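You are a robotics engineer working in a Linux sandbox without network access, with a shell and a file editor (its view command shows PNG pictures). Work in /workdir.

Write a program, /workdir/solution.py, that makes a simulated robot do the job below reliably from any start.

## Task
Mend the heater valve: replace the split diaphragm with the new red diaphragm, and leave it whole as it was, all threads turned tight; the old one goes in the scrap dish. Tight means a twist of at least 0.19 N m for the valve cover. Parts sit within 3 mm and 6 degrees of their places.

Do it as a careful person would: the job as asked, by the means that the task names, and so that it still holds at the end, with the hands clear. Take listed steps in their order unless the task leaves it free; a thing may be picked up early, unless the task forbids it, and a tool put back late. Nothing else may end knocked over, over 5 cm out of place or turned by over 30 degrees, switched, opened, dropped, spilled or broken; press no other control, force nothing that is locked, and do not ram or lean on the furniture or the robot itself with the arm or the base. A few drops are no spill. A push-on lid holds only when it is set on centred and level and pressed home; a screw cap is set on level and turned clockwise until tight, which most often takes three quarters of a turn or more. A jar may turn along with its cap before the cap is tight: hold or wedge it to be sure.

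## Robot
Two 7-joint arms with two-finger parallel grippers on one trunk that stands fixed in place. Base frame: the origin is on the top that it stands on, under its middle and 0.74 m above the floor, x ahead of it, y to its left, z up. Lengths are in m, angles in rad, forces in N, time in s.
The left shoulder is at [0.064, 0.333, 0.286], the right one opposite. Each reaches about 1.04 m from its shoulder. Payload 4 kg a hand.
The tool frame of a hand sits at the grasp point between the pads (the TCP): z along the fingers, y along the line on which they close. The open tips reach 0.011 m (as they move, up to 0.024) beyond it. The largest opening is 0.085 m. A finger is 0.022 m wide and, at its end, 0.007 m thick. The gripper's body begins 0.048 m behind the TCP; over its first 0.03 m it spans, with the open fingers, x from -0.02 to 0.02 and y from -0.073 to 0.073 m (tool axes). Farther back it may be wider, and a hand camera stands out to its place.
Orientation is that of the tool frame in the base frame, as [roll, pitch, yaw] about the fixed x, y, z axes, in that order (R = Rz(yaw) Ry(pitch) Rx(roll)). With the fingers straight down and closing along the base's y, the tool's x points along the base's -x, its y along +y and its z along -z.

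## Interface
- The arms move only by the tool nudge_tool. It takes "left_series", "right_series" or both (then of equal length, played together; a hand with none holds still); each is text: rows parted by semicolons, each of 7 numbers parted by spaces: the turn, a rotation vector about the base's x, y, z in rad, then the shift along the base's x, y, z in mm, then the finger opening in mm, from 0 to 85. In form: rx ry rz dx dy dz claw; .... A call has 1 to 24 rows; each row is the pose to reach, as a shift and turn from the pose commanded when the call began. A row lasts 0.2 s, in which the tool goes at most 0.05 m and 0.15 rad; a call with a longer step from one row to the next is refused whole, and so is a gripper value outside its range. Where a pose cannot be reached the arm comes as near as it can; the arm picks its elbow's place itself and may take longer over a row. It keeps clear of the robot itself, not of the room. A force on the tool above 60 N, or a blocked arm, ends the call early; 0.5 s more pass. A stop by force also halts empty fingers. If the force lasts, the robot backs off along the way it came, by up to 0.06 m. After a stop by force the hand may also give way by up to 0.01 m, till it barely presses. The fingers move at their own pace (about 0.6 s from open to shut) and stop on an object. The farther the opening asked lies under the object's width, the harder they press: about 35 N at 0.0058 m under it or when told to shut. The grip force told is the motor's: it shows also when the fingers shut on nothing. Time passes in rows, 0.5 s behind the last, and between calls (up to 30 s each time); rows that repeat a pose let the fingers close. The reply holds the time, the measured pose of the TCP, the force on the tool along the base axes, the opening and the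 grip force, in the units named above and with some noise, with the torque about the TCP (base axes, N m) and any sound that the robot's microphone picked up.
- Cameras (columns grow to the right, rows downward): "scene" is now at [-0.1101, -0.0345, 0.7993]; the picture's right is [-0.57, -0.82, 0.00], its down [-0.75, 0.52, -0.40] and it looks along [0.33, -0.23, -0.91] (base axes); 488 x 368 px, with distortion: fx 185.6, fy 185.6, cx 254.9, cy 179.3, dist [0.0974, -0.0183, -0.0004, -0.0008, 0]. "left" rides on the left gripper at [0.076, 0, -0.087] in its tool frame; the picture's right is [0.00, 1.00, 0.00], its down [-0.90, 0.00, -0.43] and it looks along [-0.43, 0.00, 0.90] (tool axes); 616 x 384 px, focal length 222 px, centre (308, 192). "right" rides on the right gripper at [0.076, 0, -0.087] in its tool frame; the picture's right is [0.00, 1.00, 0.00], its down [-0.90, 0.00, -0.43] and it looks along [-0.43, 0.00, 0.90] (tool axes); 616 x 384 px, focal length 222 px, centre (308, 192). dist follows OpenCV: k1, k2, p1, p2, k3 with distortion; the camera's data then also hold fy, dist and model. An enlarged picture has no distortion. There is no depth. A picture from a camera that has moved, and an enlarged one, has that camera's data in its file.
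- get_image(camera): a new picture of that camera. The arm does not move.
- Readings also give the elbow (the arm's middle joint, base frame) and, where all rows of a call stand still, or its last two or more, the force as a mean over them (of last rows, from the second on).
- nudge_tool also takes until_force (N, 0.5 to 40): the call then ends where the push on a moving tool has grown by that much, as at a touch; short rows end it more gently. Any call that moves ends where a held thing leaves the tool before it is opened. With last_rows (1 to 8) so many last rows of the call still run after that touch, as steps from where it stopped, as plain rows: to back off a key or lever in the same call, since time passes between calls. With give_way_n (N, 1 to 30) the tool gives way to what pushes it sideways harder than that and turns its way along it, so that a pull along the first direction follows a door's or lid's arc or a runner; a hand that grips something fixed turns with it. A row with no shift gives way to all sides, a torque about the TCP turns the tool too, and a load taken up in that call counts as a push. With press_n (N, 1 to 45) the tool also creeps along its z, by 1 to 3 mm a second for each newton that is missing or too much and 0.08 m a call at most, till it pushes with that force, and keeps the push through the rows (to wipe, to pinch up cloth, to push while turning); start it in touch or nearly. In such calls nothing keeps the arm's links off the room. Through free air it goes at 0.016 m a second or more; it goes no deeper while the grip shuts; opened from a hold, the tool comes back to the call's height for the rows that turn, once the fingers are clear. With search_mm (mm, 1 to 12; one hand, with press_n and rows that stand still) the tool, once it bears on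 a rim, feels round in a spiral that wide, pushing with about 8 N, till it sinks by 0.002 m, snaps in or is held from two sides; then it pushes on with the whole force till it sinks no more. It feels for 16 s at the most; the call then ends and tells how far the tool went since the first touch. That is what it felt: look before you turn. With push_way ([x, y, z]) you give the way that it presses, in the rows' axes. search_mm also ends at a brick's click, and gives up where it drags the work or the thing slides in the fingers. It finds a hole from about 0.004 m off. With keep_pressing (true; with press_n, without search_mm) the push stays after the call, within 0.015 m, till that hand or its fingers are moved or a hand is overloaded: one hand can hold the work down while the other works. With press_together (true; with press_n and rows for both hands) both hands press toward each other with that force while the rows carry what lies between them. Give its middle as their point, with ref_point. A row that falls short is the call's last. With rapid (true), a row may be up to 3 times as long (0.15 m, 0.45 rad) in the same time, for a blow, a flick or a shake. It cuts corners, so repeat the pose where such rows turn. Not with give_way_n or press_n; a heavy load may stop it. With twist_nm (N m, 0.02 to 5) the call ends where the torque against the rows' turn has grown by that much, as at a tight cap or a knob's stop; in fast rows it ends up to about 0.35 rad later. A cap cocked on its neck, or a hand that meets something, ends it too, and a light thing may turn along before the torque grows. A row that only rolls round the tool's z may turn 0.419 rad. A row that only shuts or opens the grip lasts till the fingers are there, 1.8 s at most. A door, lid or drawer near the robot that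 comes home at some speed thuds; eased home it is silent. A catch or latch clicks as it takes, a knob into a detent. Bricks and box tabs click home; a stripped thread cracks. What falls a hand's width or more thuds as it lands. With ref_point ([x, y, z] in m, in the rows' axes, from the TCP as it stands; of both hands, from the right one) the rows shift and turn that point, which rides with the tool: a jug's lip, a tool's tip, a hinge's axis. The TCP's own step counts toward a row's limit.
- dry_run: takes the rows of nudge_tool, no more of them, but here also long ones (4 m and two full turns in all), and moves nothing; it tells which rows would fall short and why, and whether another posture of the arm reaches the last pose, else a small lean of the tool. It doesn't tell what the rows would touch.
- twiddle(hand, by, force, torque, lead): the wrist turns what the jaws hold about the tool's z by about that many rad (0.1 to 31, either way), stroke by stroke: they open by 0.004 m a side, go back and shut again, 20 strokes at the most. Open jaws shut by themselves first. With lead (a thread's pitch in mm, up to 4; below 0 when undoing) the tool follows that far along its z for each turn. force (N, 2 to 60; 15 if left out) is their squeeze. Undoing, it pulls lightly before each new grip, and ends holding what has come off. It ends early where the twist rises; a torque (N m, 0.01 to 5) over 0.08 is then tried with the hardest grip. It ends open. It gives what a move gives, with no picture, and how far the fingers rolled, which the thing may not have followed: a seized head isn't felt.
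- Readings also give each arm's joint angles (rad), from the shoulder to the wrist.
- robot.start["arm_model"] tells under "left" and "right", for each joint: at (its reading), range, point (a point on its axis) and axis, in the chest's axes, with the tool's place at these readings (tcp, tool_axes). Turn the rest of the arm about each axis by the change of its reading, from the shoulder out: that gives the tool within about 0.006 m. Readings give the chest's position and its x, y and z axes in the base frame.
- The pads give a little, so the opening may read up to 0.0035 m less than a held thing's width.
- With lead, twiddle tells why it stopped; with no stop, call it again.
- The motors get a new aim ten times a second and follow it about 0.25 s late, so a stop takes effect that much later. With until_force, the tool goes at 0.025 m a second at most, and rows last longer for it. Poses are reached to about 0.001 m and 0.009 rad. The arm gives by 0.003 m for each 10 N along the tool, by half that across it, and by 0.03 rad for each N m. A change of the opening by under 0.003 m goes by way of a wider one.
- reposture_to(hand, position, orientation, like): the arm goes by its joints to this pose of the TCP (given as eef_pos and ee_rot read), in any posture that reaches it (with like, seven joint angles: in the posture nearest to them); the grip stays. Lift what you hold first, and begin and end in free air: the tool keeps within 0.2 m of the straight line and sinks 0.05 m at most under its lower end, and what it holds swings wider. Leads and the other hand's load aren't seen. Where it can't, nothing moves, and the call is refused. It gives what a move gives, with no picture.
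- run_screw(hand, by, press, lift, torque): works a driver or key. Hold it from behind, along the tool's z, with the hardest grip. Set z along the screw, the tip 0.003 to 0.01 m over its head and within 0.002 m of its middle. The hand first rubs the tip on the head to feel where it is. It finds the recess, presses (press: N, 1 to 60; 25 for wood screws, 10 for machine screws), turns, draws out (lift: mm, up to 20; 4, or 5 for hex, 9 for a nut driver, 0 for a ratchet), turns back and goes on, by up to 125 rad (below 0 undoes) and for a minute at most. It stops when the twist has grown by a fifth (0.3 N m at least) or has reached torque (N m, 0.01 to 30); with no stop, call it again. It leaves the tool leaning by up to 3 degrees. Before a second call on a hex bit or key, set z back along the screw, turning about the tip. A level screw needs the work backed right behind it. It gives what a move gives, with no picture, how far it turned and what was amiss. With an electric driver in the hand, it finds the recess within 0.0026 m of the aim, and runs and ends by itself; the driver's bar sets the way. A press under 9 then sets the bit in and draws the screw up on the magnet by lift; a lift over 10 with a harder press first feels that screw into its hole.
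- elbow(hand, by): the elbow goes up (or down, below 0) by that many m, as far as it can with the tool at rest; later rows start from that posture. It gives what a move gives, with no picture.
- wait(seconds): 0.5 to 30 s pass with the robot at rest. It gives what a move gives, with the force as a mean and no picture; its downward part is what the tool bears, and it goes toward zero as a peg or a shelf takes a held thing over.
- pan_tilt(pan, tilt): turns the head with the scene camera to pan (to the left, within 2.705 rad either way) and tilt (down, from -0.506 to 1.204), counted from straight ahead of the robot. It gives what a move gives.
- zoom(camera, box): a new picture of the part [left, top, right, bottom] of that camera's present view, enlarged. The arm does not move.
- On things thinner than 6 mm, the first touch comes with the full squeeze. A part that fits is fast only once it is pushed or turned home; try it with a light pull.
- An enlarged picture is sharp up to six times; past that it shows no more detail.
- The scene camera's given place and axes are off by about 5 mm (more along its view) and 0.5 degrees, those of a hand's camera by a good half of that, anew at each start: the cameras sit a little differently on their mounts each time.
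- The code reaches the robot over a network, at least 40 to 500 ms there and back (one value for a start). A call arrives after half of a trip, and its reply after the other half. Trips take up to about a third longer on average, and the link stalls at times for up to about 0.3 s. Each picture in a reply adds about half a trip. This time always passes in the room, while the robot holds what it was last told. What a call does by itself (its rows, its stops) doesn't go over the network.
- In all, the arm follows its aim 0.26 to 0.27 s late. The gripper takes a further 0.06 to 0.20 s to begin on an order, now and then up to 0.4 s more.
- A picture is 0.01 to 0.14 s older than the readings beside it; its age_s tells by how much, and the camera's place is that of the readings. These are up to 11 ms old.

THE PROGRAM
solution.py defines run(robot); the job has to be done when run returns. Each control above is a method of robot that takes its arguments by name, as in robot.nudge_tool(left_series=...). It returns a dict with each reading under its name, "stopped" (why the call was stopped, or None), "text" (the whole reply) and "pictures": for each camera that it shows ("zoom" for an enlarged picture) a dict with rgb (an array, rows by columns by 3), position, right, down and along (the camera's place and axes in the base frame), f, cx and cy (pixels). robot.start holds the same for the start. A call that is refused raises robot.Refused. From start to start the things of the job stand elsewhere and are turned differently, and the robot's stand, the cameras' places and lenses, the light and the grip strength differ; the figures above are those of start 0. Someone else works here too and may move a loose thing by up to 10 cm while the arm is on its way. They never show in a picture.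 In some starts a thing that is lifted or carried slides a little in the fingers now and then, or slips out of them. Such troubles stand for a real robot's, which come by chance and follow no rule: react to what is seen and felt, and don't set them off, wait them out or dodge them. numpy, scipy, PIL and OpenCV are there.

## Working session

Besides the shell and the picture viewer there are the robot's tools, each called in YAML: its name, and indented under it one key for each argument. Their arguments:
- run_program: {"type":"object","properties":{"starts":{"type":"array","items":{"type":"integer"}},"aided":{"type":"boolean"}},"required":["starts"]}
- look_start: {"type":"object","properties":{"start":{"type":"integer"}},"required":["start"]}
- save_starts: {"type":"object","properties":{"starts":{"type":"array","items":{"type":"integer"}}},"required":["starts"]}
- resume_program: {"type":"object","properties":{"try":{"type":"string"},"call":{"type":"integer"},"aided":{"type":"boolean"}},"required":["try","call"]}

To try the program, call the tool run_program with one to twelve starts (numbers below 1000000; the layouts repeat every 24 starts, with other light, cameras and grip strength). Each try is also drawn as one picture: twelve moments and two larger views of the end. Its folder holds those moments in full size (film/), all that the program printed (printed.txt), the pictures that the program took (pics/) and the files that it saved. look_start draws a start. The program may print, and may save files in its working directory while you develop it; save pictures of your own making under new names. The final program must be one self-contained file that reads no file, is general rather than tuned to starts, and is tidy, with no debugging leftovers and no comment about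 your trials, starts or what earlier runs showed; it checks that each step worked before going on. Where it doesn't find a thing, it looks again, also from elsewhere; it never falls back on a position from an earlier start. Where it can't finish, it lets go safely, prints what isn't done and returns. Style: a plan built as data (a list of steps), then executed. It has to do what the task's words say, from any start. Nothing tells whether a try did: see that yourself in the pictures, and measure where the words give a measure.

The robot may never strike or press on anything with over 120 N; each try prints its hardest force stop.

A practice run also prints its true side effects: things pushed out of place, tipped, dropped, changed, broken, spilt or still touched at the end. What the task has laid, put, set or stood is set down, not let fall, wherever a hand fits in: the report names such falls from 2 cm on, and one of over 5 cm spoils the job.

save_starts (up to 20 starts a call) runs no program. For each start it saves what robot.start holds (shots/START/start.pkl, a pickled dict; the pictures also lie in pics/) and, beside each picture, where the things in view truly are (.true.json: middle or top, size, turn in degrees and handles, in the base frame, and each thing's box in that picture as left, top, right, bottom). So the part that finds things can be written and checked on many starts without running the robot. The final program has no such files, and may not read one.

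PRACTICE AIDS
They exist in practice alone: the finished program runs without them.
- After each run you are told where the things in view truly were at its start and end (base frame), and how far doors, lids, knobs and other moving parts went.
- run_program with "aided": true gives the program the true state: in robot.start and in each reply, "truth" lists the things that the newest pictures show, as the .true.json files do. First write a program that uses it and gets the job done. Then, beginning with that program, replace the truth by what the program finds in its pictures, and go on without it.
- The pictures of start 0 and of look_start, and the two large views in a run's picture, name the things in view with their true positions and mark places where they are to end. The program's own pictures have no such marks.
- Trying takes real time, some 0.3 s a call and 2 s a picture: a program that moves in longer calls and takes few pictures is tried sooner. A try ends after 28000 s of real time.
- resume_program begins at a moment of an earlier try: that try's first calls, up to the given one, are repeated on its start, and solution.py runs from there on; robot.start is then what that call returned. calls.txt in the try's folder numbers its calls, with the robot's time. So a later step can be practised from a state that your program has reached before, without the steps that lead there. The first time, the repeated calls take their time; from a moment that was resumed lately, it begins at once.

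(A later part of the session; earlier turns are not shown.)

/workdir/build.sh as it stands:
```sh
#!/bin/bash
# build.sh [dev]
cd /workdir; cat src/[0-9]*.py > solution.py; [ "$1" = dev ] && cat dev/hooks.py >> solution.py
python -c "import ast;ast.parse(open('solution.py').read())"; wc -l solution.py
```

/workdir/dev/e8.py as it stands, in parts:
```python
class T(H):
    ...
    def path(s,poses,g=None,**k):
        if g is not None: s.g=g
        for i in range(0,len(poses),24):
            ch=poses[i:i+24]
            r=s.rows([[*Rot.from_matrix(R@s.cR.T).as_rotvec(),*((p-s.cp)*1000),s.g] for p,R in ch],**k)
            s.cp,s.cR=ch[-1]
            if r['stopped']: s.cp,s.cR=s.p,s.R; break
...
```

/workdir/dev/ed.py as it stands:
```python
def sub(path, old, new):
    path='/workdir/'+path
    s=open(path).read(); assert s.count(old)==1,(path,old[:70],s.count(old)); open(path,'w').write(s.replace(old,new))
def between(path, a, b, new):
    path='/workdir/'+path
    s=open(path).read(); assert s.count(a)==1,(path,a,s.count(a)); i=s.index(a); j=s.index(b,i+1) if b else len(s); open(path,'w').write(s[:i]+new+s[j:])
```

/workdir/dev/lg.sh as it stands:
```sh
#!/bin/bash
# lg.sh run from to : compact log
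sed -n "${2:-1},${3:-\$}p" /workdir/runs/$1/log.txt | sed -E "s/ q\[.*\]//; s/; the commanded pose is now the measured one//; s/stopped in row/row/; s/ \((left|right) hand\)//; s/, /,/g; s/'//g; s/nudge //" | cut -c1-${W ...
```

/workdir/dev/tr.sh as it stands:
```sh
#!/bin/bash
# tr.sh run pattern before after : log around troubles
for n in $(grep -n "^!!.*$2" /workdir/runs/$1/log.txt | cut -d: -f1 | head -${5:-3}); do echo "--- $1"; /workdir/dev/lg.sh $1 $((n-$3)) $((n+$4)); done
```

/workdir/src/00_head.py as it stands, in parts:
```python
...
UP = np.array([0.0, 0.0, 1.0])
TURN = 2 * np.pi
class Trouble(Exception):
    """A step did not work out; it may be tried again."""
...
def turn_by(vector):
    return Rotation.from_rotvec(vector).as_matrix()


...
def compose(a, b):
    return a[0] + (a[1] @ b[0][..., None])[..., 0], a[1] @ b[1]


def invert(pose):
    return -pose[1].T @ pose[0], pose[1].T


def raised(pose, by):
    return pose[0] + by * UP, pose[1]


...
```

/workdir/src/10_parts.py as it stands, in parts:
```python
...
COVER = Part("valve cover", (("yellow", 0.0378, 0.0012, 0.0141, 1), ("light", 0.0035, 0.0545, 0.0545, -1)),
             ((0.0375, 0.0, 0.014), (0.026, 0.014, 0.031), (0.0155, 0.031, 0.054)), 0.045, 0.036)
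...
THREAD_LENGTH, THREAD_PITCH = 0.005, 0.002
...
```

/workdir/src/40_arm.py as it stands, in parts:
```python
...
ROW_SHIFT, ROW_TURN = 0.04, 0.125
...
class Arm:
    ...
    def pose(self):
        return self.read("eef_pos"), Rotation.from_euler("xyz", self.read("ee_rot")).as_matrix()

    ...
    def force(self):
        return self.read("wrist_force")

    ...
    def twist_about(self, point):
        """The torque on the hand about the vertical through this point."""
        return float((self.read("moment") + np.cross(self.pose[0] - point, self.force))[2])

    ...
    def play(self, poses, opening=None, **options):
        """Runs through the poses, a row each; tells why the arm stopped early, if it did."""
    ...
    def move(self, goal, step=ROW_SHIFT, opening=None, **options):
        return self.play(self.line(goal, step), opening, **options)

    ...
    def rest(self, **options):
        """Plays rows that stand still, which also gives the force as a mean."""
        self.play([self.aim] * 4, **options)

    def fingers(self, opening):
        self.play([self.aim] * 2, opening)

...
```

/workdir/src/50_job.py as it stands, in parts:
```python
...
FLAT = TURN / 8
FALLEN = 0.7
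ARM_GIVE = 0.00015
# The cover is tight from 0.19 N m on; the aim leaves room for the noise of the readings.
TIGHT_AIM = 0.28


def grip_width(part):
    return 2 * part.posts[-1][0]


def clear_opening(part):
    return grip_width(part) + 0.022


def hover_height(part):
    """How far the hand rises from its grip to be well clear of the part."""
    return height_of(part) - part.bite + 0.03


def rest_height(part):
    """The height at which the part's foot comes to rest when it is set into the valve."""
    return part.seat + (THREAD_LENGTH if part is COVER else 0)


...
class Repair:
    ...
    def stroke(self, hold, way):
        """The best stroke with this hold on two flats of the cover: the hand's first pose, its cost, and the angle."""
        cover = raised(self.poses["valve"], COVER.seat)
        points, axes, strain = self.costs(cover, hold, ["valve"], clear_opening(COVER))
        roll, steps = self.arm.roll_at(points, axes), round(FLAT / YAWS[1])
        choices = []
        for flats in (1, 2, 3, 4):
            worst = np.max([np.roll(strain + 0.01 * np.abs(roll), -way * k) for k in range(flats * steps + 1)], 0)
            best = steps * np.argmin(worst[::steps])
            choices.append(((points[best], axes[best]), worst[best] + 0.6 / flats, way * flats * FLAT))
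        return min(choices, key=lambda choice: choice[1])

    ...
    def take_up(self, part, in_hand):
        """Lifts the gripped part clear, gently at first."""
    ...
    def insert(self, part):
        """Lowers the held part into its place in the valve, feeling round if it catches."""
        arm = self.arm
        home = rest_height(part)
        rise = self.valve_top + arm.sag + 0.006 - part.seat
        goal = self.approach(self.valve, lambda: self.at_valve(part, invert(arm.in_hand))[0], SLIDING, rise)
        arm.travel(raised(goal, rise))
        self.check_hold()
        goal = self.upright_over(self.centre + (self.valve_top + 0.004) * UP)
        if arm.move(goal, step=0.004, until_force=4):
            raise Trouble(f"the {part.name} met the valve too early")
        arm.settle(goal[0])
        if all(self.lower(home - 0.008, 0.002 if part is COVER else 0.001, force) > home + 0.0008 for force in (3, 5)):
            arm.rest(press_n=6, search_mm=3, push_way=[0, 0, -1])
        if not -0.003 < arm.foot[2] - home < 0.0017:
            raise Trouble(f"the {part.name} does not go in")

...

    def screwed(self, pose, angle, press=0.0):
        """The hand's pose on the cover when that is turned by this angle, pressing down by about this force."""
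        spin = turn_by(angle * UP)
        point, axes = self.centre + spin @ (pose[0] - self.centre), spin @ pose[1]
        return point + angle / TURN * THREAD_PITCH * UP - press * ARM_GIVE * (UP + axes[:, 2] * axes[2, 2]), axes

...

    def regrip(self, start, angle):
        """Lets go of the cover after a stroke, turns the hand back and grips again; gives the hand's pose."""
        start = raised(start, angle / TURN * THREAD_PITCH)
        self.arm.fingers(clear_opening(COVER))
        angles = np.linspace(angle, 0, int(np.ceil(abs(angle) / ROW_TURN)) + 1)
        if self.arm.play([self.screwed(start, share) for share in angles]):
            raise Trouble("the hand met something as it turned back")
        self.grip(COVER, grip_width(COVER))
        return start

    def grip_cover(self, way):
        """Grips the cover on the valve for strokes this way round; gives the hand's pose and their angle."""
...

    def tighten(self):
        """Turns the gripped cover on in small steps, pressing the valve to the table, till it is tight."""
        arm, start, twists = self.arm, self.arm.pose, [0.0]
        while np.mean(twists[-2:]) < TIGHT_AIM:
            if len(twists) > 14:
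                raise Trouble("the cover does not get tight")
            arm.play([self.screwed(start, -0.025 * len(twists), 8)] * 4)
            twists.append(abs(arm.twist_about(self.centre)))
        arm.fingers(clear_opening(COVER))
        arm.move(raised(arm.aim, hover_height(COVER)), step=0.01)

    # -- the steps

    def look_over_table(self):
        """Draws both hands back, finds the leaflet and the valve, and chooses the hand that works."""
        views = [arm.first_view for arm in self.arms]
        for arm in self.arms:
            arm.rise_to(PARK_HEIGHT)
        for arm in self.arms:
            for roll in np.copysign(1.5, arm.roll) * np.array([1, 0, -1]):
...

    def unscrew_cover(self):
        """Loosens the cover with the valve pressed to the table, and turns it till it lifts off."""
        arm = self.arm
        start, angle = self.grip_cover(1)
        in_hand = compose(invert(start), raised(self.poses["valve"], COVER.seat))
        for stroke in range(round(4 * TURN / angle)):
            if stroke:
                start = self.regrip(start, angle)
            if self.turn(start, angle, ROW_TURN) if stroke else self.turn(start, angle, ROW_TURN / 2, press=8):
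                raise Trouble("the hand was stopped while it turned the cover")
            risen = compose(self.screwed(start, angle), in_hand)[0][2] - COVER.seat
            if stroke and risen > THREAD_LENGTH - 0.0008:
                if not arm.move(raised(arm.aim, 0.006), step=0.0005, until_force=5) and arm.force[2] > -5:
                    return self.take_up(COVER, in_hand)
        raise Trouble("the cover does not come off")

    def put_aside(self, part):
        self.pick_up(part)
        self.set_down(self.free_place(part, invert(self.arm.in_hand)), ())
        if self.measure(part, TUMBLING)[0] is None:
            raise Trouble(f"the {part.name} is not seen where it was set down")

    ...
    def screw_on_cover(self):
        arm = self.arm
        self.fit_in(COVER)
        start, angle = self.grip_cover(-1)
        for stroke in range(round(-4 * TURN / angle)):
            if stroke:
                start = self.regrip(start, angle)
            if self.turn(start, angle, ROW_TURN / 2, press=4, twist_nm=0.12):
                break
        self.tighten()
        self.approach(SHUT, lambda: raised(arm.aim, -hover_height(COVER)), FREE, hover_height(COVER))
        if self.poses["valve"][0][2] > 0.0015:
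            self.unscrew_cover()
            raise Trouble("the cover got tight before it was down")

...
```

```bash
cd /workdir; for s in 67 69 70; do n=$(grep -n '^PRESS' runs/025_start$s/log.txt | cut -d: -f1); W=190 dev/lg.sh 025_start$s $((n-1)) | grep -v get_image | sed -E 's/\{press_n: ([0-9]+),push_way: \[0,0,-1\]\}/P\1/' | awk '/twist/{printf "  tw %s",$2; next}{printf "\n%s",$0}' | cut -c1-140 | head -$([ $s = 67 ] && echo 34 || echo 22); done
```

```text
  31 r x2  t65.4 p[248.5,-367.0,105.5] y-60 l29.9 F[4.1,4.0,-0.1] M[-0.02,-0.02,0.02]  w0.0303 g24.6 
PRESS
  32 r x8 P8 t67.7 p[248.5,-367.0,105.4] y-60 l29.9 F[3.1,1.9,9.6] M[0.0,0.0,-0.01]  w0.0303 g25.0 
  33 r x4  t69.2 p[248.5,-367.0,105.4] y-60 l29.9 F[2.8,1.9,9.3] M[-0.01,0.0,0.0]  w0.0303 g24.8 
  34 r x8 P12 t71.5 p[248.5,-367.0,105.4] y-60 l30.0 F[2.4,1.2,12.6] M[0.02,0.02,0.01]  w0.0303 g25.3 
  35 r x4  t73.0 p[248.5,-367.0,105.4] y-60 l30.0 F[3.5,2.0,12.7] M[0.04,0.02,0.0]  w0.0303 g24.7 
  36 r x8 P16 t75.2 p[248.5,-367.0,105.4] y-60 l30.1 F[2.7,1.3,15.0] M[0.18,-0.04,-0.03]  w0.0303 g24.8 
  37 r x4  t76.8 p[248.5,-367.0,105.4] y-60 l30.0 F[3.1,2.3,15.6] M[0.17,-0.05,0.01]  w0.0303 g25.3 
  38 r x5 P16 t78.5 p[248.7,-367.0,105.1] y-59 l30.1 F[3.1,2.1,17.2] M[0.19,0.06,-0.34]  w0.0303 g25.2   tw -0.32
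  39 r x5 P16 t80.1 p[248.8,-367.1,105.0] y-58 l30.3 F[2.7,1.4,18.7] M[0.06,0.09,-0.35]  w0.0303 g24.8   tw -0.334
  40 r x5 P16 t81.8 p[248.8,-366.9,105.0] y-56 l30.0 F[2.3,2.0,17.9] M[0.13,0.09,-0.37]  w0.0303 g24.7   tw -0.354
  41 r x5 P16 t83.5 p[249.0,-366.8,105.0] y-55 l30.0 F[1.5,2.3,18.1] M[0.16,-0.02,-0.34]  w0.0303 g24.8   tw -0.325
  42 r x5 P16 t85.2 p[249.1,-366.7,105.0] y-54 l30.1 F[2.2,1.3,15.3] M[-0.03,0.09,-0.34]  w0.0303 g24.9   tw -0.327
yaw -105.0 -99.0
  44 r x5 P16 t87.1 p[249.2,-366.7,105.0] y-52 l30.2 F[2.6,1.6,14.9] M[0.0,0.13,-0.37]  w0.0303 g24.8   tw -0.354
  45 r x5 P16 t88.9 p[249.3,-366.5,105.0] y-51 l30.0 F[1.7,1.0,17.5] M[0.03,0.07,-0.34]  w0.0303 g25.2   tw -0.33
  46 r x5 P16 t90.6 p[249.4,-366.5,105.0] y-49 l30.0 F[2.5,1.5,14.9] M[-0.03,0.08,-0.3]  w0.0303 g24.9   tw -0.285
  47 r x5 P16 t92.3 p[249.5,-366.4,105.0] y-48 l30.1 F[1.8,2.9,18.1] M[0.01,0.05,-0.3]  w0.0303 g25.1   tw -0.281
  48 r x5 P16 t94.0 p[249.6,-366.3,105.0] y-46 l30.1 F[1.9,1.7,18.4] M[-0.06,0.09,-0.3]  w0.0303 g24.5   tw -0.286
yaw -104.0 -92.0
  50 r x5 P16 t95.9 p[249.6,-366.2,105.0] y-45 l30.0 F[2.2,1.7,13.9] M[0.02,0.07,-0.29]  w0.0303 g24.6   tw -0.276
  51 r x5 P16 t97.6 p[249.9,-366.3,104.9] y-43 l30.1 F[1.9,3.1,17.8] M[-0.03,0.07,-0.24]  w0.0303 g24.8   tw -0.219
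  52 r x5 P16 t99.2 p[250.0,-366.2,104.9] y-42 l30.1 F[2.1,1.7,17.5] M[-0.07,0.08,-0.2]  w0.0303 g25.0   tw -0.185
  53 r x5 P16 t100.9 p[250.1,-366.1,104.9] y-40 l30.1 F[1.7,2.1,14.8] M[-0.04,0.08,-0.2]  w0.0303 g25.0   tw -0.184
  54 r x5 P16 t102.6 p[250.1,-366.0,104.8] y-39 l30.0 F[1.8,1.8,17.9] M[0.0,0.08,-0.18]  w0.0303 g24.8   tw -0.166
yaw -104.0 -85.0
  56 r x5 P16 t104.5 p[250.2,-366.0,104.8] y-37 l30.1 F[2.4,2.0,17.4] M[-0.06,0.05,-0.18]  w0.0303 g24.8   tw -0.163
  57 r x5 P16 t106.2 p[250.3,-365.9,104.8] y-36 l30.1 F[2.1,1.2,17.7] M[-0.02,0.09,-0.15]  w0.0303 g24.5   tw -0.138
  58 r x5 P16 t107.9 p[250.2,-365.6,105.1] y-35 l29.7 F[2.4,1.9,15.4] M[0.01,0.05,-0.12]  w0.0303 g24.7   tw -0.104
  59 r x5 P16 t109.6 p[250.3,-365.5,105.1] y-33 l29.8 F[1.7,2.2,14.4] M[-0.03,0.05,-0.08]  w0.0303 g24.4   tw -0.064
  60 r x5 P16 t111.2 p[250.4,-365.5,105.1] y-31 l29.8 F[2.4,1.3,18.0] M[-0.02,0.03,-0.07]  w0.0303 g24.4   tw -0.057
yaw -104.0 -77.0
  62 r x2  t113.4 p[250.4,-365.4,105.1] y-31 l29.8 F[0.3,0.2,-0.3] M[0.02,-0.01,0.07]  w0.0551 g0.1 

  40 r x2  t71.2 p[280.4,-368.1,104.0] y-107 l-0.2 F[-3.1,0.6,1.7] M[-0.05,-0.02,0.0]  w0.0306 g19.9 
PRESS
  41 r x8 P8 t73.5 p[280.4,-368.1,104.0] y-107 l-0.2 F[-3.6,0.5,7.3] M[0.02,0.05,0.0]  w0.0306 g19.9 
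  42 r x4  t75.0 p[280.4,-368.1,104.0] y-107 l-0.2 F[-3.4,1.8,7.9] M[0.01,0.01,-0.02]  w0.0306 g20.3 
  43 r x8 P12 t77.3 p[280.6,-368.0,102.5] y-107 l-0.1 F[-3.3,0.9,11.0] M[0.05,0.09,0.07]  w0.0306 g19.6 
  44 r x4  t78.8 p[280.6,-368.0,102.5] y-107 l-0.1 F[-4.1,0.8,11.9] M[0.0,0.09,0.07]  w0.0306 g19.8 
  45 r x8 P16 t81.0 p[280.8,-367.8,100.0] y-107 l-0.1 F[-4.3,0.5,15.7] M[-0.01,0.1,0.03]  w0.0306 g18.9 
  46 r x4  t82.5 p[280.8,-367.8,100.0] y-107 l-0.1 F[-5.7,1.1,16.4] M[0.01,0.11,0.04]  w0.0306 g19.9 
  47 r x5 P16 t84.2 p[280.8,-367.9,100.0] y-107 l0.0 F[-5.8,0.3,17.8] M[-0.05,0.05,-0.33]  w0.0306 g19.8   tw -0.33
  48 r x5 P16 t85.8 p[280.8,-367.9,100.0] y-105 l0.1 F[-5.1,0.1,16.7] M[-0.06,0.04,-0.32]  w0.0306 g19.8   tw -0.319
  49 r x5 P16 t87.5 p[280.8,-367.9,100.0] y-104 l0.1 F[-5.9,1.6,18.3] M[-0.06,0.0,-0.36]  w0.0306 g19.7   tw -0.361
  50 r x5 P16 t89.2 p[280.8,-368.0,100.0] y-102 l0.1 F[-5.6,0.9,14.3] M[-0.05,0.03,-0.32]  w0.0306 g19.7   tw -0.321
  51 r x5 P16 t90.9 p[280.8,-367.9,100.0] y-101 l-0.0 F[-5.4,2.7,17.4] M[0.08,0.17,-0.33]  w0.0306 g19.7   tw -0.332
yaw -62.0 -56.0
  53 r x5 P16 t92.8 p[280.9,-367.9,100.0] y-99 l0.1 F[-5.3,0.3,18.8] M[0.01,0.04,-0.3]  w0.0306 g20.2   tw -0.3
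  54 r x5 P16 t94.4 p[280.9,-367.9,100.0] y-98 l0.1 F[-5.1,2.0,17.6] M[-0.02,0.02,-0.33]  w0.0306 g20.0   tw -0.331
  55 r x5 P16 t96.1 p[280.9,-368.0,100.0] y-97 l0.1 F[-5.7,2.1,17.5] M[-0.05,0.04,-0.27]  w0.0306 g20.2   tw -0.272
  56 r x5 P16 t97.8 p[281.0,-368.0,100.0] y-95 l0.2 F[-6.3,-0.2,17.6] M[-0.04,0.07,-0.26]  w0.0306 g20.1   tw -0.26
  57 r x5 P16 t99.5 p[281.0,-368.0,100.0] y-94 l0.1 F[-6.2,2.5,17.3] M[-0.01,0.05,-0.26]  w0.0306 g19.7   tw -0.262
yaw -62.0 -49.0
  59 r x5 P16 t101.6 p[281.0,-368.0,100.0] y-92 l0.1 F[-5.8,1.4,17.5] M[-0.04,0.04,-0.24]  w0.0306 g20.1   tw -0.241

  32 l x2  t77.3 p[229.1,254.5,104.0] y-105 l29.9 F[-2.9,1.2,1.0] M[-0.03,-0.06,0.01]  w0.0304 g33.0 
PRESS
  33 l x8 P8 t79.7 p[229.1,254.5,104.0] y-105 l29.9 F[-3.6,-0.3,10.1] M[-0.05,0.07,0.01]  w0.0304 g33.2 
  34 l x4  t81.4 p[229.1,254.5,104.0] y-105 l29.9 F[-4.3,-0.7,9.5] M[0.0,0.06,0.02]  w0.0304 g33.2 
  35 l x8 P12 t83.9 p[229.1,254.4,104.0] y-105 l29.9 F[-5.0,-0.8,10.1] M[-0.02,0.06,0.02]  w0.0304 g32.8 
  36 l x4  t85.6 p[229.2,254.4,104.0] y-105 l30.0 F[-4.7,-0.5,9.9] M[0.04,0.04,0.01]  w0.0304 g32.9 
  37 l x8 P16 t88.1 p[229.2,254.4,104.0] y-105 l30.0 F[-4.8,-0.8,16.0] M[0.0,0.08,-0.01]  w0.0304 g33.2 
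  38 l x4  t89.9 p[229.2,254.4,104.0] y-105 l30.1 F[-4.5,-0.2,16.4] M[0.03,0.11,0.01]  w0.0304 g32.4 
  39 l x5 P16 t91.7 p[229.2,254.4,103.9] y-104 l30.1 F[-3.7,-1.4,13.2] M[0.14,0.15,-0.23]  w0.0304 g32.6   tw -0.245
  40 l x5 P16 t93.6 p[229.4,254.4,103.9] y-103 l29.9 F[-2.7,-0.7,16.8] M[0.06,0.19,-0.3]  w0.0304 g32.7   tw -0.312
  41 l x5 P16 t95.5 p[229.5,254.4,103.9] y-101 l29.9 F[-3.2,-0.7,16.7] M[0.14,0.21,-0.29]  w0.0304 g33.4   tw -0.304
  42 l x5 P16 t97.4 p[229.9,254.3,104.1] y-100 l29.9 F[-3.8,-0.9,16.7] M[0.1,0.19,-0.27]  w0.0304 g32.7   tw -0.287
  43 l x5 P16 t99.3 p[230.0,254.3,104.1] y-99 l29.9 F[-3.5,-0.3,16.7] M[0.13,0.18,-0.31]  w0.0304 g32.5   tw -0.326
yaw -105.0 -99.0
  45 l x5 P16 t101.7 p[230.1,254.3,104.1] y-97 l29.9 F[-2.1,1.3,15.6] M[0.1,0.24,-0.33]  w0.0304 g32.9   tw -0.341
  46 l x5 P16 t103.6 p[230.3,254.2,104.1] y-95 l29.9 F[-1.5,1.2,16.2] M[0.08,0.22,-0.3]  w0.0304 g32.7   tw -0.308
  47 l x5 P16 t105.5 p[230.4,254.2,104.1] y-94 l29.9 F[-0.7,1.6,15.4] M[0.07,0.2,-0.3]  w0.0304 g32.9   tw -0.304
  48 l x5 P16 t107.3 p[230.4,254.2,104.0] y-93 l29.9 F[-0.4,1.1,16.9] M[0.06,0.24,-0.29]  w0.0304 g32.8   tw -0.292
  49 l x5 P16 t109.2 p[230.5,254.2,104.0] y-92 l29.9 F[-0.1,0.2,16.8] M[0.15,0.21,-0.28]  w0.0304 g32.7   tw -0.281
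yaw -105.0 -92.0
  51 l x5 P16 t111.7 p[230.7,254.2,104.0] y-90 l29.9 F[-0.7,0.6,15.2] M[0.22,0.02,-0.23]  w0.0304 g32.9   tw -0.233
```

```bash
cd /workdir; for s in 69 70; do W=190 dev/lg.sh 025_start$s | tail -6; done; tail -3 runs/025_start69/calls.txt | cut -c1-600
```

```text
  69 r x5 {press_n: 16,push_way: [0,0,-1]} t117.0 p[281.2,-368.0,100.1] y-79 l0.2 F[-5.0,0.9,14.3] M[0.01,0.03,-0.01]  w0.0306 g20.2 
    twist -0.01
  70 get_image right
yaw -62.0 -35.0
  71 r x2  t119.2 p[281.1,-368.0,100.1] y-79 l0.1 F[-0.1,0.0,0.3] M[-0.02,0.01,0.04]  w0.0552 g0.0 
cpu 18.179367921 calls 71
  61 l x5 {press_n: 16,push_way: [0,0,-1]} t129.2 p[231.9,254.5,103.8] y-77 l30.0 F[-0.4,0.2,14.4] M[0.17,0.22,-0.06]  w0.0304 g32.7 
    twist -0.062
  62 get_image left
yaw -105.0 -77.0
  63 l x2  t131.8 p[231.9,254.5,103.8] y-77 l30.0 F[0.1,1.2,0.3] M[-0.01,0.02,-0.01]  w0.0551 g0.0 
cpu 19.700903882 calls 63
69 117.0 s nudge_tool
70 117.1 s get_image
71 119.2 s nudge_tool
```

```bash
cd /workdir; cat > /tmp/e2.py <<'E'
import sys; sys.path.insert(0,'/workdir/dev')
from ed import *
J='src/50_job.py'
sub(J,'''ARM_GIVE = 0.00015
# The cover is tight from 0.19 N m on; the aim leaves room for the noise of the readings.
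TIGHT_AIM = 0.28
''','''# The cover is tight from 0.19 N m on; the aim leaves room for the noise of the readings.
TIGHT_AIM = 0.28
# The valve stands loose.  Pressed to the table, it does not turn along with its cover.
LIGHT_PRESS, FIRM_PRESS = ({"press_n": force, "push_way": [0, 0, -1]} for force in (6, 16))
''')
sub(J,'''for flats in (1, 2, 3, 4):''','''for flats in (1, 2):''')
sub(J,'''arm.rest(press_n=6, search_mm=3, push_way=[0, 0, -1])''','''arm.rest(search_mm=3, **LIGHT_PRESS)''')
between(J,'''    def screwed(self, pose, angle, press=0.0):''','''    def regrip(self''','''    def screwed(self, pose, angle):
        """The hand's pose on the cover when that is turned by this angle."""
        spin = turn_by(angle * UP)
        return self.centre + spin @ (pose[0] - self.centre) + angle / TURN * THREAD_PITCH * UP, spin @ pose[1]

    def turn(self, start, angle, pace, **options):
        """Turns the gripped cover from this pose of the hand; tells if it was stopped."""
        angles = np.linspace(0, angle, int(np.ceil(abs(angle) / pace)) + 1)
        return self.arm.play([self.screwed(start, share) for share in angles], **options)

''')
between(J,'''    def tighten(self):''','''    # -- the steps''','''    def tighten(self):
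        """Turns the gripped cover on in small steps, by its flats, till it is tight."""
        arm, twists = self.arm, [0.0]
        if arm.width > grip_width(COVER) + 0.0012:
            self.regrip(self.screwed(arm.pose, FLAT / 2), -FLAT / 2)
        start = arm.pose
        while np.mean(twists[-2:]) < TIGHT_AIM:
            if len(twists) > 14:
                raise Trouble("the cover does not get tight")
            arm.play([self.screwed(start, -0.025 * len(twists))] * 4, **FIRM_PRESS)
            twists.append(arm.twist_about(self.centre))
        arm.fingers(clear_opening(COVER))
        arm.move(raised(arm.aim, hover_height(COVER)), step=0.01)

''')
between(J,'''    def unscrew_cover(self):''','''    def put_aside(self''','''    def unscrew_cover(self):
        """Loosens the cover with the valve pressed to the table, and turns it till it lifts off."""
        arm = self.arm
        start, angle = self.grip_cover(1)
        in_hand = compose(invert(start), raised(self.poses["valve"], COVER.seat))
        arm.rest(**FIRM_PRESS)
        stopped, turned = self.turn(start, FLAT, 0.04, **FIRM_PRESS), FLAT
        for _ in range(round(4 * TURN / angle)):
            if stopped:
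                raise Trouble("the hand was stopped while it turned the cover")
            start = self.regrip(start, turned)
            stopped, turned = self.turn(start, angle, ROW_TURN), angle
            if compose(self.screwed(start, angle), in_hand)[0][2] > rest_height(COVER) - 0.0008:
                if not arm.move(raised(arm.aim, 0.006), step=0.0005, until_force=5) and arm.force[2] > -5:
                    return self.take_up(COVER, in_hand)
        raise Trouble("the cover does not come off")

''')
sub(J,'''if self.turn(start, angle, ROW_TURN / 2, press=4, twist_nm=0.12):''','''if self.turn(start, angle, 0.07, twist_nm=0.12, **LIGHT_PRESS):''')
E
python /tmp/e2.py; ./build.sh dev; for s in 64 67; do dev/tr.sh 024_start$s 'go in\|between' 16 2 1; done
```

```text
1719 solution.py
--- 024_start64
  149 zoom right
    fit valve  q0.65 at[352.3,-250.6,0.0] tilt0.0 err[0.3,-0.6,0.0] T0 
    spot valve -> [354.0,-250.0,0.0] 0.1s
    fit valve  q0.65 at[352.3,-250.6,0.0] tilt0.0 err[0.3,-0.6,0.0] T0 
  150 r x3  t287.7 p[352.0,-249.5,151.6] y38 l0.2 F[0.6,0.0,0.1] M[0.0,0.0,-0.02] foot[351.9,-249.7,105.2] w0.0061 g33.4 
  151 r x1  t288.5 p[352.7,-251.1,154.4] y37 l-0.3 F[-0.5,-0.2,0.1] M[0.0,0.04,-0.01] foot[352.8,-250.8,108.0] w0.0061 g33.6 
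  152 zoom right
    fit push pin hand q0.98 at[354.4,-251.5,108.8] tilt1.2 err[1.4,-0.5,-0.2] T1 inhand[0.9,1.5,45.6] a-1.5
  153 r x9 {until_force: 4} t291.2 p[350.7,-251.6,119.0] y37 l-1.8 F[-0.1,-0.2,0.4] M[0.01,0.03,-0.02] foot[353.4,-251.4,73.4] w0.0061 g33.3 
  154 r x1  t292.0 p[349.3,-251.7,119.0] y37 l-1.9 F[0.1,-0.5,-0.6] M[0.01,0.0,0.04] foot[352.1,-251.4,73.5] w0.0061 g33.3 
  155 r x1  t292.8 p[349.6,-250.6,118.9] y37 l-1.9 F[0.0,-0.2,0.0] M[0.0,0.02,0.01] foot[352.4,-250.3,73.4] w0.0061 g33.0 
  156 r x24 {until_force: 3} t297.6 p[349.2,-250.4,101.4] y37 l-1.8 F[-0.1,0.0,-0.3] M[0.01,0.04,0.04] foot[351.9,-250.2,55.8] w0.0061 g33.3 STOP row 21: the force on the tool changed by as much as was asked; t
    lower 0.045 -> 0.055849286848162996 0.0s
  157 r x11 {until_force: 5} t298.9 p[349.2,-250.6,101.4] y37 l-1.8 F[0.1,-0.3,-0.9] M[0.0,0.01,0.0] foot[351.9,-250.4,55.8] w0.0061 g33.4 STOP row 3: the force on the tool changed by as much as was asked; the 
    lower 0.045 -> 0.055849286848162996 0.0s
  158 r x4 {press_n: 6,search_mm: 3,push_way: [0,0,-1]} t315.9 p[348.0,-250.9,100.7] y39 l-3.0 F[1.2,-1.0,4.9] M[-0.09,-0.02,-0.02] foot[351.7,-250.2,55.2] w0.0061 g33.4 
!! Trouble(the push pin does not go in) [fit_in,insert]
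  159 r x5  t317.5 p[345.9,-250.2,151.5] y39 l-2.9 F[-1.0,0.5,0.5] M[-0.01,-0.01,-0.04] foot[349.5,-249.5,106.0] w0.0061 g33.0 
== fit the push pin
--- 024_start67
    lower -0.008 -> 0.00378507135190697 0.0s
  108 r x2  t244.7 p[378.7,-489.7,37.2] y-22 l9.1 F[-1.0,-0.4,-0.4] M[-0.04,0.01,0.02]  w0.0358 g0.1 
  109 r x5  t246.4 p[379.2,-489.9,77.6] y-22 l9.1 F[0.2,-0.4,0.7] M[-0.05,0.02,0.01]  w0.0358 g0.1 
  110 r x4  t248.1 p[378.2,-490.5,131.0] y-22 l-0.1 F[-0.7,1.3,-0.8] M[-0.03,0.01,-0.01]  w0.0358 g0.0 
  111 get_image right
    spot scrap dish -> [382.0,-490.0,0.0] 0.4s
  112 zoom right
    fit split diaphragm  q0.80 at[380.3,-491.6,7.9] tilt10.6 err[1.3,-1.6,3.9] T0 
== fit the red diaphragm
  113 r x12  t252.6 p[403.6,-274.6,76.6] y-0 l9.8 F[-0.5,0.0,-1.1] M[-0.02,-0.02,0.01]  w0.0358 g0.0 
  114 zoom right
    fit red diaphragm  q1.00 at[400.4,-276.7,0.0] tilt0.3 err[-0.6,-0.7,0.0] T0 
  115 r x1  t254.0 p[402.1,-277.2,72.6] y-0 l9.4 F[-0.2,-0.6,0.1] M[0.0,-0.01,-0.01]  w0.0358 g0.1 
  116 r x9 {until_force: 8} t256.5 p[401.8,-277.2,32.2] y-0 l9.4 F[-0.2,0.6,0.7] M[-0.01,0.0,-0.01]  w0.0358 g0.1 
  117 zoom right
    fit red diaphragm  q0.00 at[400.4,-276.7,0.0] tilt0.3 err[16.4,-62.7,0.0] T0 
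!! Trouble(the red diaphragm is not between the fingers) [fit_in,pick_up,close_on]
  118 r x2  t258.3 p[401.9,-277.2,32.5] y-0 l9.4 F[0.3,-0.4,0.6] M[0.01,0.01,0.0]  w0.0529 g0.1 
  119 r x14  t261.8 p[402.6,-277.1,170.2] y-0 l9.3 F[1.2,0.7,0.3] M[-0.01,0.0,0.02]  w0.0529 g0.1 
```

```bash
cd /workdir; n=$(grep -n '^== fit the red' runs/024_start64/log.txt | head -1 | cut -d: -f1); W=150 dev/lg.sh 024_start64 $((n+12)) $((n+84)) | grep -v '^  [0-9]* zoom\|spot '| cut -c1-150; python - <<'E'
import json
for l in open('/workdir/runs/024_start64/views.jsonl'):
    e=json.loads(l); T={t['name']:t for t in e['truth']}
    if 120<e['n']<180: print(e['n'],[(T[k]['centre'],T[k]['tilt']) for k in ('heater valve','red diaphragm','push pin') if k in T])
E
```

```text
  128 r x1  t254.4 p[139.6,-180.9,54.7] y90 l20.2 F[0.1,0.5,0.4] M[-0.02,0.03,-0.02] foot[139.5,-184.8,21.7] w0.0139 g35.1 
  129 r x19  t259.0 p[323.7,-273.2,124.0] y38 l19.9 F[0.4,0.3,-0.6] M[0.01,0.02,0.0] foot[320.7,-275.4,91.0] w0.0139 g34.6 
    fit valve  q0.91 at[352.1,-251.3,0.0] tilt0.0 err[0.1,-1.3,0.0] T0 
  131 r x4  t260.8 p[354.4,-249.1,102.4] y38 l19.8 F[0.0,0.3,-1.4] M[0.0,-0.02,0.0] foot[351.4,-251.2,69.4] w0.0139 g34.5 
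    fit red diaphragm hand q0.96 at[352.6,-252.6,70.3] tilt0.5 err[0.6,-1.6,0.3] T2 inhand[7.6,1.8,31.4] a19.4
  133 r x3 {until_force: 4} t262.3 p[354.7,-249.0,92.6] y38 l19.2 F[-0.4,0.2,0.3] M[-0.02,0.01,-0.01] foot[353.2,-252.3,60.5] w0.0139 g34.9 
  134 r x1  t263.1 p[353.5,-247.7,92.1] y38 l19.2 F[0.2,0.3,0.4] M[-0.01,-0.02,-0.03] foot[352.0,-250.9,60.0] w0.0139 g34.4 
  135 r x18 {until_force: 3} t266.2 p[353.9,-247.8,82.7] y38 l19.2 F[0.4,-0.5,1.4] M[0.0,0.02,0.01] foot[352.4,-251.0,50.6] w0.0139 g34.9 STOP row 12:
    lower 0.042 -> 0.05059931699851971 0.0s
  136 r x2  t267.6 p[354.0,-247.8,82.7] y38 l19.2 F[-0.5,-0.8,0.0] M[0.0,-0.02,-0.02]  w0.0357 g0.0 
  137 r x5  t269.2 p[353.2,-247.5,123.1] y38 l19.1 F[0.0,0.5,0.5] M[0.04,-0.01,-0.01]  w0.0357 g0.0 
    fit red diaphragm  q0.95 at[354.3,-249.5,53.5] tilt3.5 err[3.3,0.5,3.5] T0 
== fit the push pin
  139 r x7  t271.7 p[471.2,-330.0,110.2] y23 l-0.3 F[0.2,-0.9,0.4] M[0.01,0.0,0.01]  w0.0357 g0.0 
    fit push pin  q1.00 at[469.7,-330.1,-0.7] tilt0.6 err[0.7,-1.1,-0.7] T0 
  141 r x1  t273.4 p[470.7,-331.2,109.0] y23 l0.2 F[-0.6,-0.5,-0.5] M[0.03,0.01,-0.01]  w0.0276 g0.0 
  142 r x13 {until_force: 8} t276.6 p[469.0,-330.1,44.4] y23 l0.2 F[-0.6,-0.2,0.5] M[0.02,-0.01,0.02]  w0.0276 g0.0 
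    fit push pin  q0.83 at[469.4,-330.3,-0.7] tilt0.6 err[0.4,-1.3,-0.7] T0 
  144 r x1  t277.6 p[469.1,-330.0,45.9] y23 l0.1 F[1.2,0.0,0.5] M[0.02,-0.02,-0.01]  w0.0276 g0.1 
  145 r x2  t279.1 p[469.4,-329.9,45.4] y23 l0.3 F[-0.2,0.5,-0.2] M[0.01,0.0,0.01]  w0.0061 g32.5 
  146 r x6 {until_force: 9} t280.9 p[469.6,-329.5,57.9] y23 l0.3 F[0.2,0.6,-0.9] M[-0.01,-0.02,0.03]  w0.0061 g33.3 
  147 r x3  t282.1 p[470.6,-330.3,93.8] y23 l0.3 F[0.3,0.2,0.7] M[0.02,0.01,-0.02] foot[470.3,-330.1,47.4] w0.0061 g33.4 
  148 r x15  t285.8 p[322.1,-273.9,152.6] y38 l0.1 F[-1.0,0.3,-0.6] M[-0.03,-0.01,0.02] foot[322.1,-274.1,106.2] w0.0061 g33.2 
    fit valve  q0.65 at[352.3,-250.6,0.0] tilt0.0 err[0.3,-0.6,0.0] T0 
    fit valve  q0.65 at[352.3,-250.6,0.0] tilt0.0 err[0.3,-0.6,0.0] T0 
  150 r x3  t287.7 p[352.0,-249.5,151.6] y38 l0.2 F[0.6,0.0,0.1] M[0.0,0.0,-0.02] foot[351.9,-249.7,105.2] w0.0061 g33.4 
  151 r x1  t288.5 p[352.7,-251.1,154.4] y37 l-0.3 F[-0.5,-0.2,0.1] M[0.0,0.04,-0.01] foot[352.8,-250.8,108.0] w0.0061 g33.6 
    fit push pin hand q0.98 at[354.4,-251.5,108.8] tilt1.2 err[1.4,-0.5,-0.2] T1 inhand[0.9,1.5,45.6] a-1.5
  153 r x9 {until_force: 4} t291.2 p[350.7,-251.6,119.0] y37 l-1.8 F[-0.1,-0.2,0.4] M[0.01,0.03,-0.02] foot[353.4,-251.4,73.4] w0.0061 g33.3 
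  154 r x1  t292.0 p[349.3,-251.7,119.0] y37 l-1.9 F[0.1,-0.5,-0.6] M[0.01,0.0,0.04] foot[352.1,-251.4,73.5] w0.0061 g33.3 
  155 r x1  t292.8 p[349.6,-250.6,118.9] y37 l-1.9 F[0.0,-0.2,0.0] M[0.0,0.02,0.01] foot[352.4,-250.3,73.4] w0.0061 g33.0 
  156 r x24 {until_force: 3} t297.6 p[349.2,-250.4,101.4] y37 l-1.8 F[-0.1,0.0,-0.3] M[0.01,0.04,0.04] foot[351.9,-250.2,55.8] w0.0061 g33.3 STOP row 
    lower 0.045 -> 0.055849286848162996 0.0s
  157 r x11 {until_force: 5} t298.9 p[349.2,-250.6,101.4] y37 l-1.8 F[0.1,-0.3,-0.9] M[0.0,0.01,0.0] foot[351.9,-250.4,55.8] w0.0061 g33.4 STOP row 3:
    lower 0.045 -> 0.055849286848162996 0.0s
  158 r x4 {press_n: 6,search_mm: 3,push_way: [0,0,-1]} t315.9 p[348.0,-250.9,100.7] y39 l-3.0 F[1.2,-1.0,4.9] M[-0.09,-0.02,-0.02] foot[351.7,-250.2,
!! Trouble(the push pin does not go in) [fit_in,insert]
  159 r x5  t317.5 p[345.9,-250.2,151.5] y39 l-2.9 F[-1.0,0.5,0.5] M[-0.01,-0.01,-0.04] foot[349.5,-249.5,106.0] w0.0061 g33.0 
== fit the push pin
  160 r x3  t318.9 p[316.1,-274.5,151.5] y37 l-1.3 F[0.1,-0.2,0.1] M[-0.03,-0.01,-0.02] foot[318.5,-274.4,105.9] w0.0061 g33.6 
  161 r x1  t319.6 p[318.4,-274.6,153.8] y37 l-1.6 F[-0.1,0.1,-0.8] M[0.0,0.03,-0.03] foot[321.1,-274.6,108.2] w0.0061 g33.3 
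    fit valve  q0.55 at[349.4,-250.3,0.0] tilt0.0 err[0.4,-1.3,0.0] T0 
    fit valve  q0.55 at[349.3,-250.3,0.0] tilt0.0 err[0.3,-1.3,0.0] T0 
  163 r x3  t321.7 p[346.6,-250.3,152.7] y37 l-1.5 F[-0.6,0.3,0.1] M[0.01,-0.02,-0.02] foot[349.3,-250.4,107.1] w0.0061 g33.7 
    fit push pin hand q0.95 at[348.6,-251.0,105.2] tilt2.4 err[0.6,-1.0,0.2] T1 inhand[-0.1,1.6,47.5] a-3.8
  165 r x9 {until_force: 4} t324.3 p[345.6,-251.1,119.8] y37 l-4.0 F[-0.1,0.1,0.2] M[0.01,-0.02,0.02] foot[349.2,-250.5,72.4] w0.0061 g33.2 
  166 r x24 {until_force: 3} t326.2 p[345.2,-250.7,115.3] y37 l-4.0 F[-0.4,-0.3,0.3] M[0.0,0.0,0.0] foot[348.8,-250.1,67.9] w0.0061 g33.3 STOP row 7: 
    lower 0.045 -> 0.06789154527678029 0.0s
  167 r x23 {until_force: 5} t330.4 p[346.4,-250.9,100.8] y37 l-4.1 F[1.6,0.2,0.1] M[0.03,-0.02,0.0] foot[350.0,-250.2,53.4] w0.0061 g32.8 STOP row 18
    lower 0.045 -> 0.05339805395272331 0.0s
  168 r x2  t331.6 p[346.4,-250.9,100.8] y37 l-4.0 F[-0.4,-0.4,0.5] M[0.04,0.02,0.01]  w0.0279 g0.1 
  169 r x7  t333.6 p[345.6,-250.8,164.8] y37 l-4.1 F[0.8,-0.2,-0.6] M[0.03,0.06,0.0]  w0.0279 g0.1 
    fit push pin  q1.00 at[349.1,-250.7,52.8] tilt2.0 err[1.1,-0.7,-0.2] T0 
== set the cover on
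  171 r x14  t337.4 p[205.6,-9.6,106.7] y83 l0.4 F[0.2,0.7,0.1] M[-0.01,-0.01,0.0]  w0.0279 g0.0 
  172 r x1  t338.2 p[207.9,-10.4,107.9] y83 l-0.2 F[-0.2,-0.1,-0.1] M[0.05,0.01,0.01]  w0.0279 g0.0 
    fit valve cover  q0.93 at[210.0,9.2,-0.1] tilt0.4 err[1.0,-1.8,-0.1] T0 
  174 r x1  t340.0 p[211.6,8.3,106.2] y83 l0.3 F[0.5,0.5,0.4] M[-0.01,0.01,0.03]  w0.0529 g0.1 
  175 r x1  t340.8 p[210.1,10.5,106.7] y83 l0.2 F[0.3,-0.2,1.1] M[-0.01,-0.01,-0.03]  w0.0529 g0.0 
  176 r x10 {until_force: 8} t343.4 p[209.5,10.7,58.0] y83 l0.3 F[-0.3,1.0,-0.6] M[0.02,0.01,0.0]  w0.0529 g0.0 
121 [([0.352, -0.25, 0.028], 0), ([0.138, -0.185, 0.017], 0), ([0.469, -0.329, 0.028], 0)]
124 [([0.352, -0.25, 0.028], 0), ([0.138, -0.185, 0.017], 0), ([0.469, -0.329, 0.028], 0)]
130 [([0.352, -0.25, 0.028], 0), ([0.321, -0.275, 0.101], 2), ([0.469, -0.329, 0.028], 0)]
132 [([0.352, -0.25, 0.028], 0), ([0.352, -0.251, 0.079], 2), ([0.469, -0.329, 0.028], 0)]
138 [([0.352, -0.25, 0.028], 0), ([0.351, -0.25, 0.059], 0), ([0.469, -0.329, 0.028], 0)]
140 [([0.352, -0.25, 0.028], 0), ([0.351, -0.25, 0.059], 0), ([0.469, -0.329, 0.028], 0)]
143 [([0.352, -0.25, 0.028], 0), ([0.351, -0.25, 0.059], 0), ([0.469, -0.329, 0.028], 0)]
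149 [([0.352, -0.25, 0.028], 0), ([0.351, -0.25, 0.059], 0), ([0.322, -0.274, 0.135], 0)]
152 [([0.352, -0.25, 0.028], 0), ([0.351, -0.25, 0.059], 0), ([0.353, -0.251, 0.137], 1)]
162 [([0.349, -0.249, 0.028], 0), ([0.349, -0.249, 0.061], 4), ([0.319, -0.274, 0.134], 1)]
164 [([0.349, -0.249, 0.028], 0), ([0.349, -0.249, 0.061], 4), ([0.348, -0.25, 0.133], 1)]
170 [([0.349, -0.249, 0.028], 0), ([0.349, -0.249, 0.059], 0), ([0.348, -0.25, 0.081], 0)]
173 [([0.349, -0.249, 0.028], 0), ([0.349, -0.249, 0.059], 0), ([0.348, -0.25, 0.081], 0)]
177 [([0.349, -0.249, 0.028], 0), ([0.349, -0.249, 0.059], 0), ([0.348, -0.25, 0.081], 0)]
```

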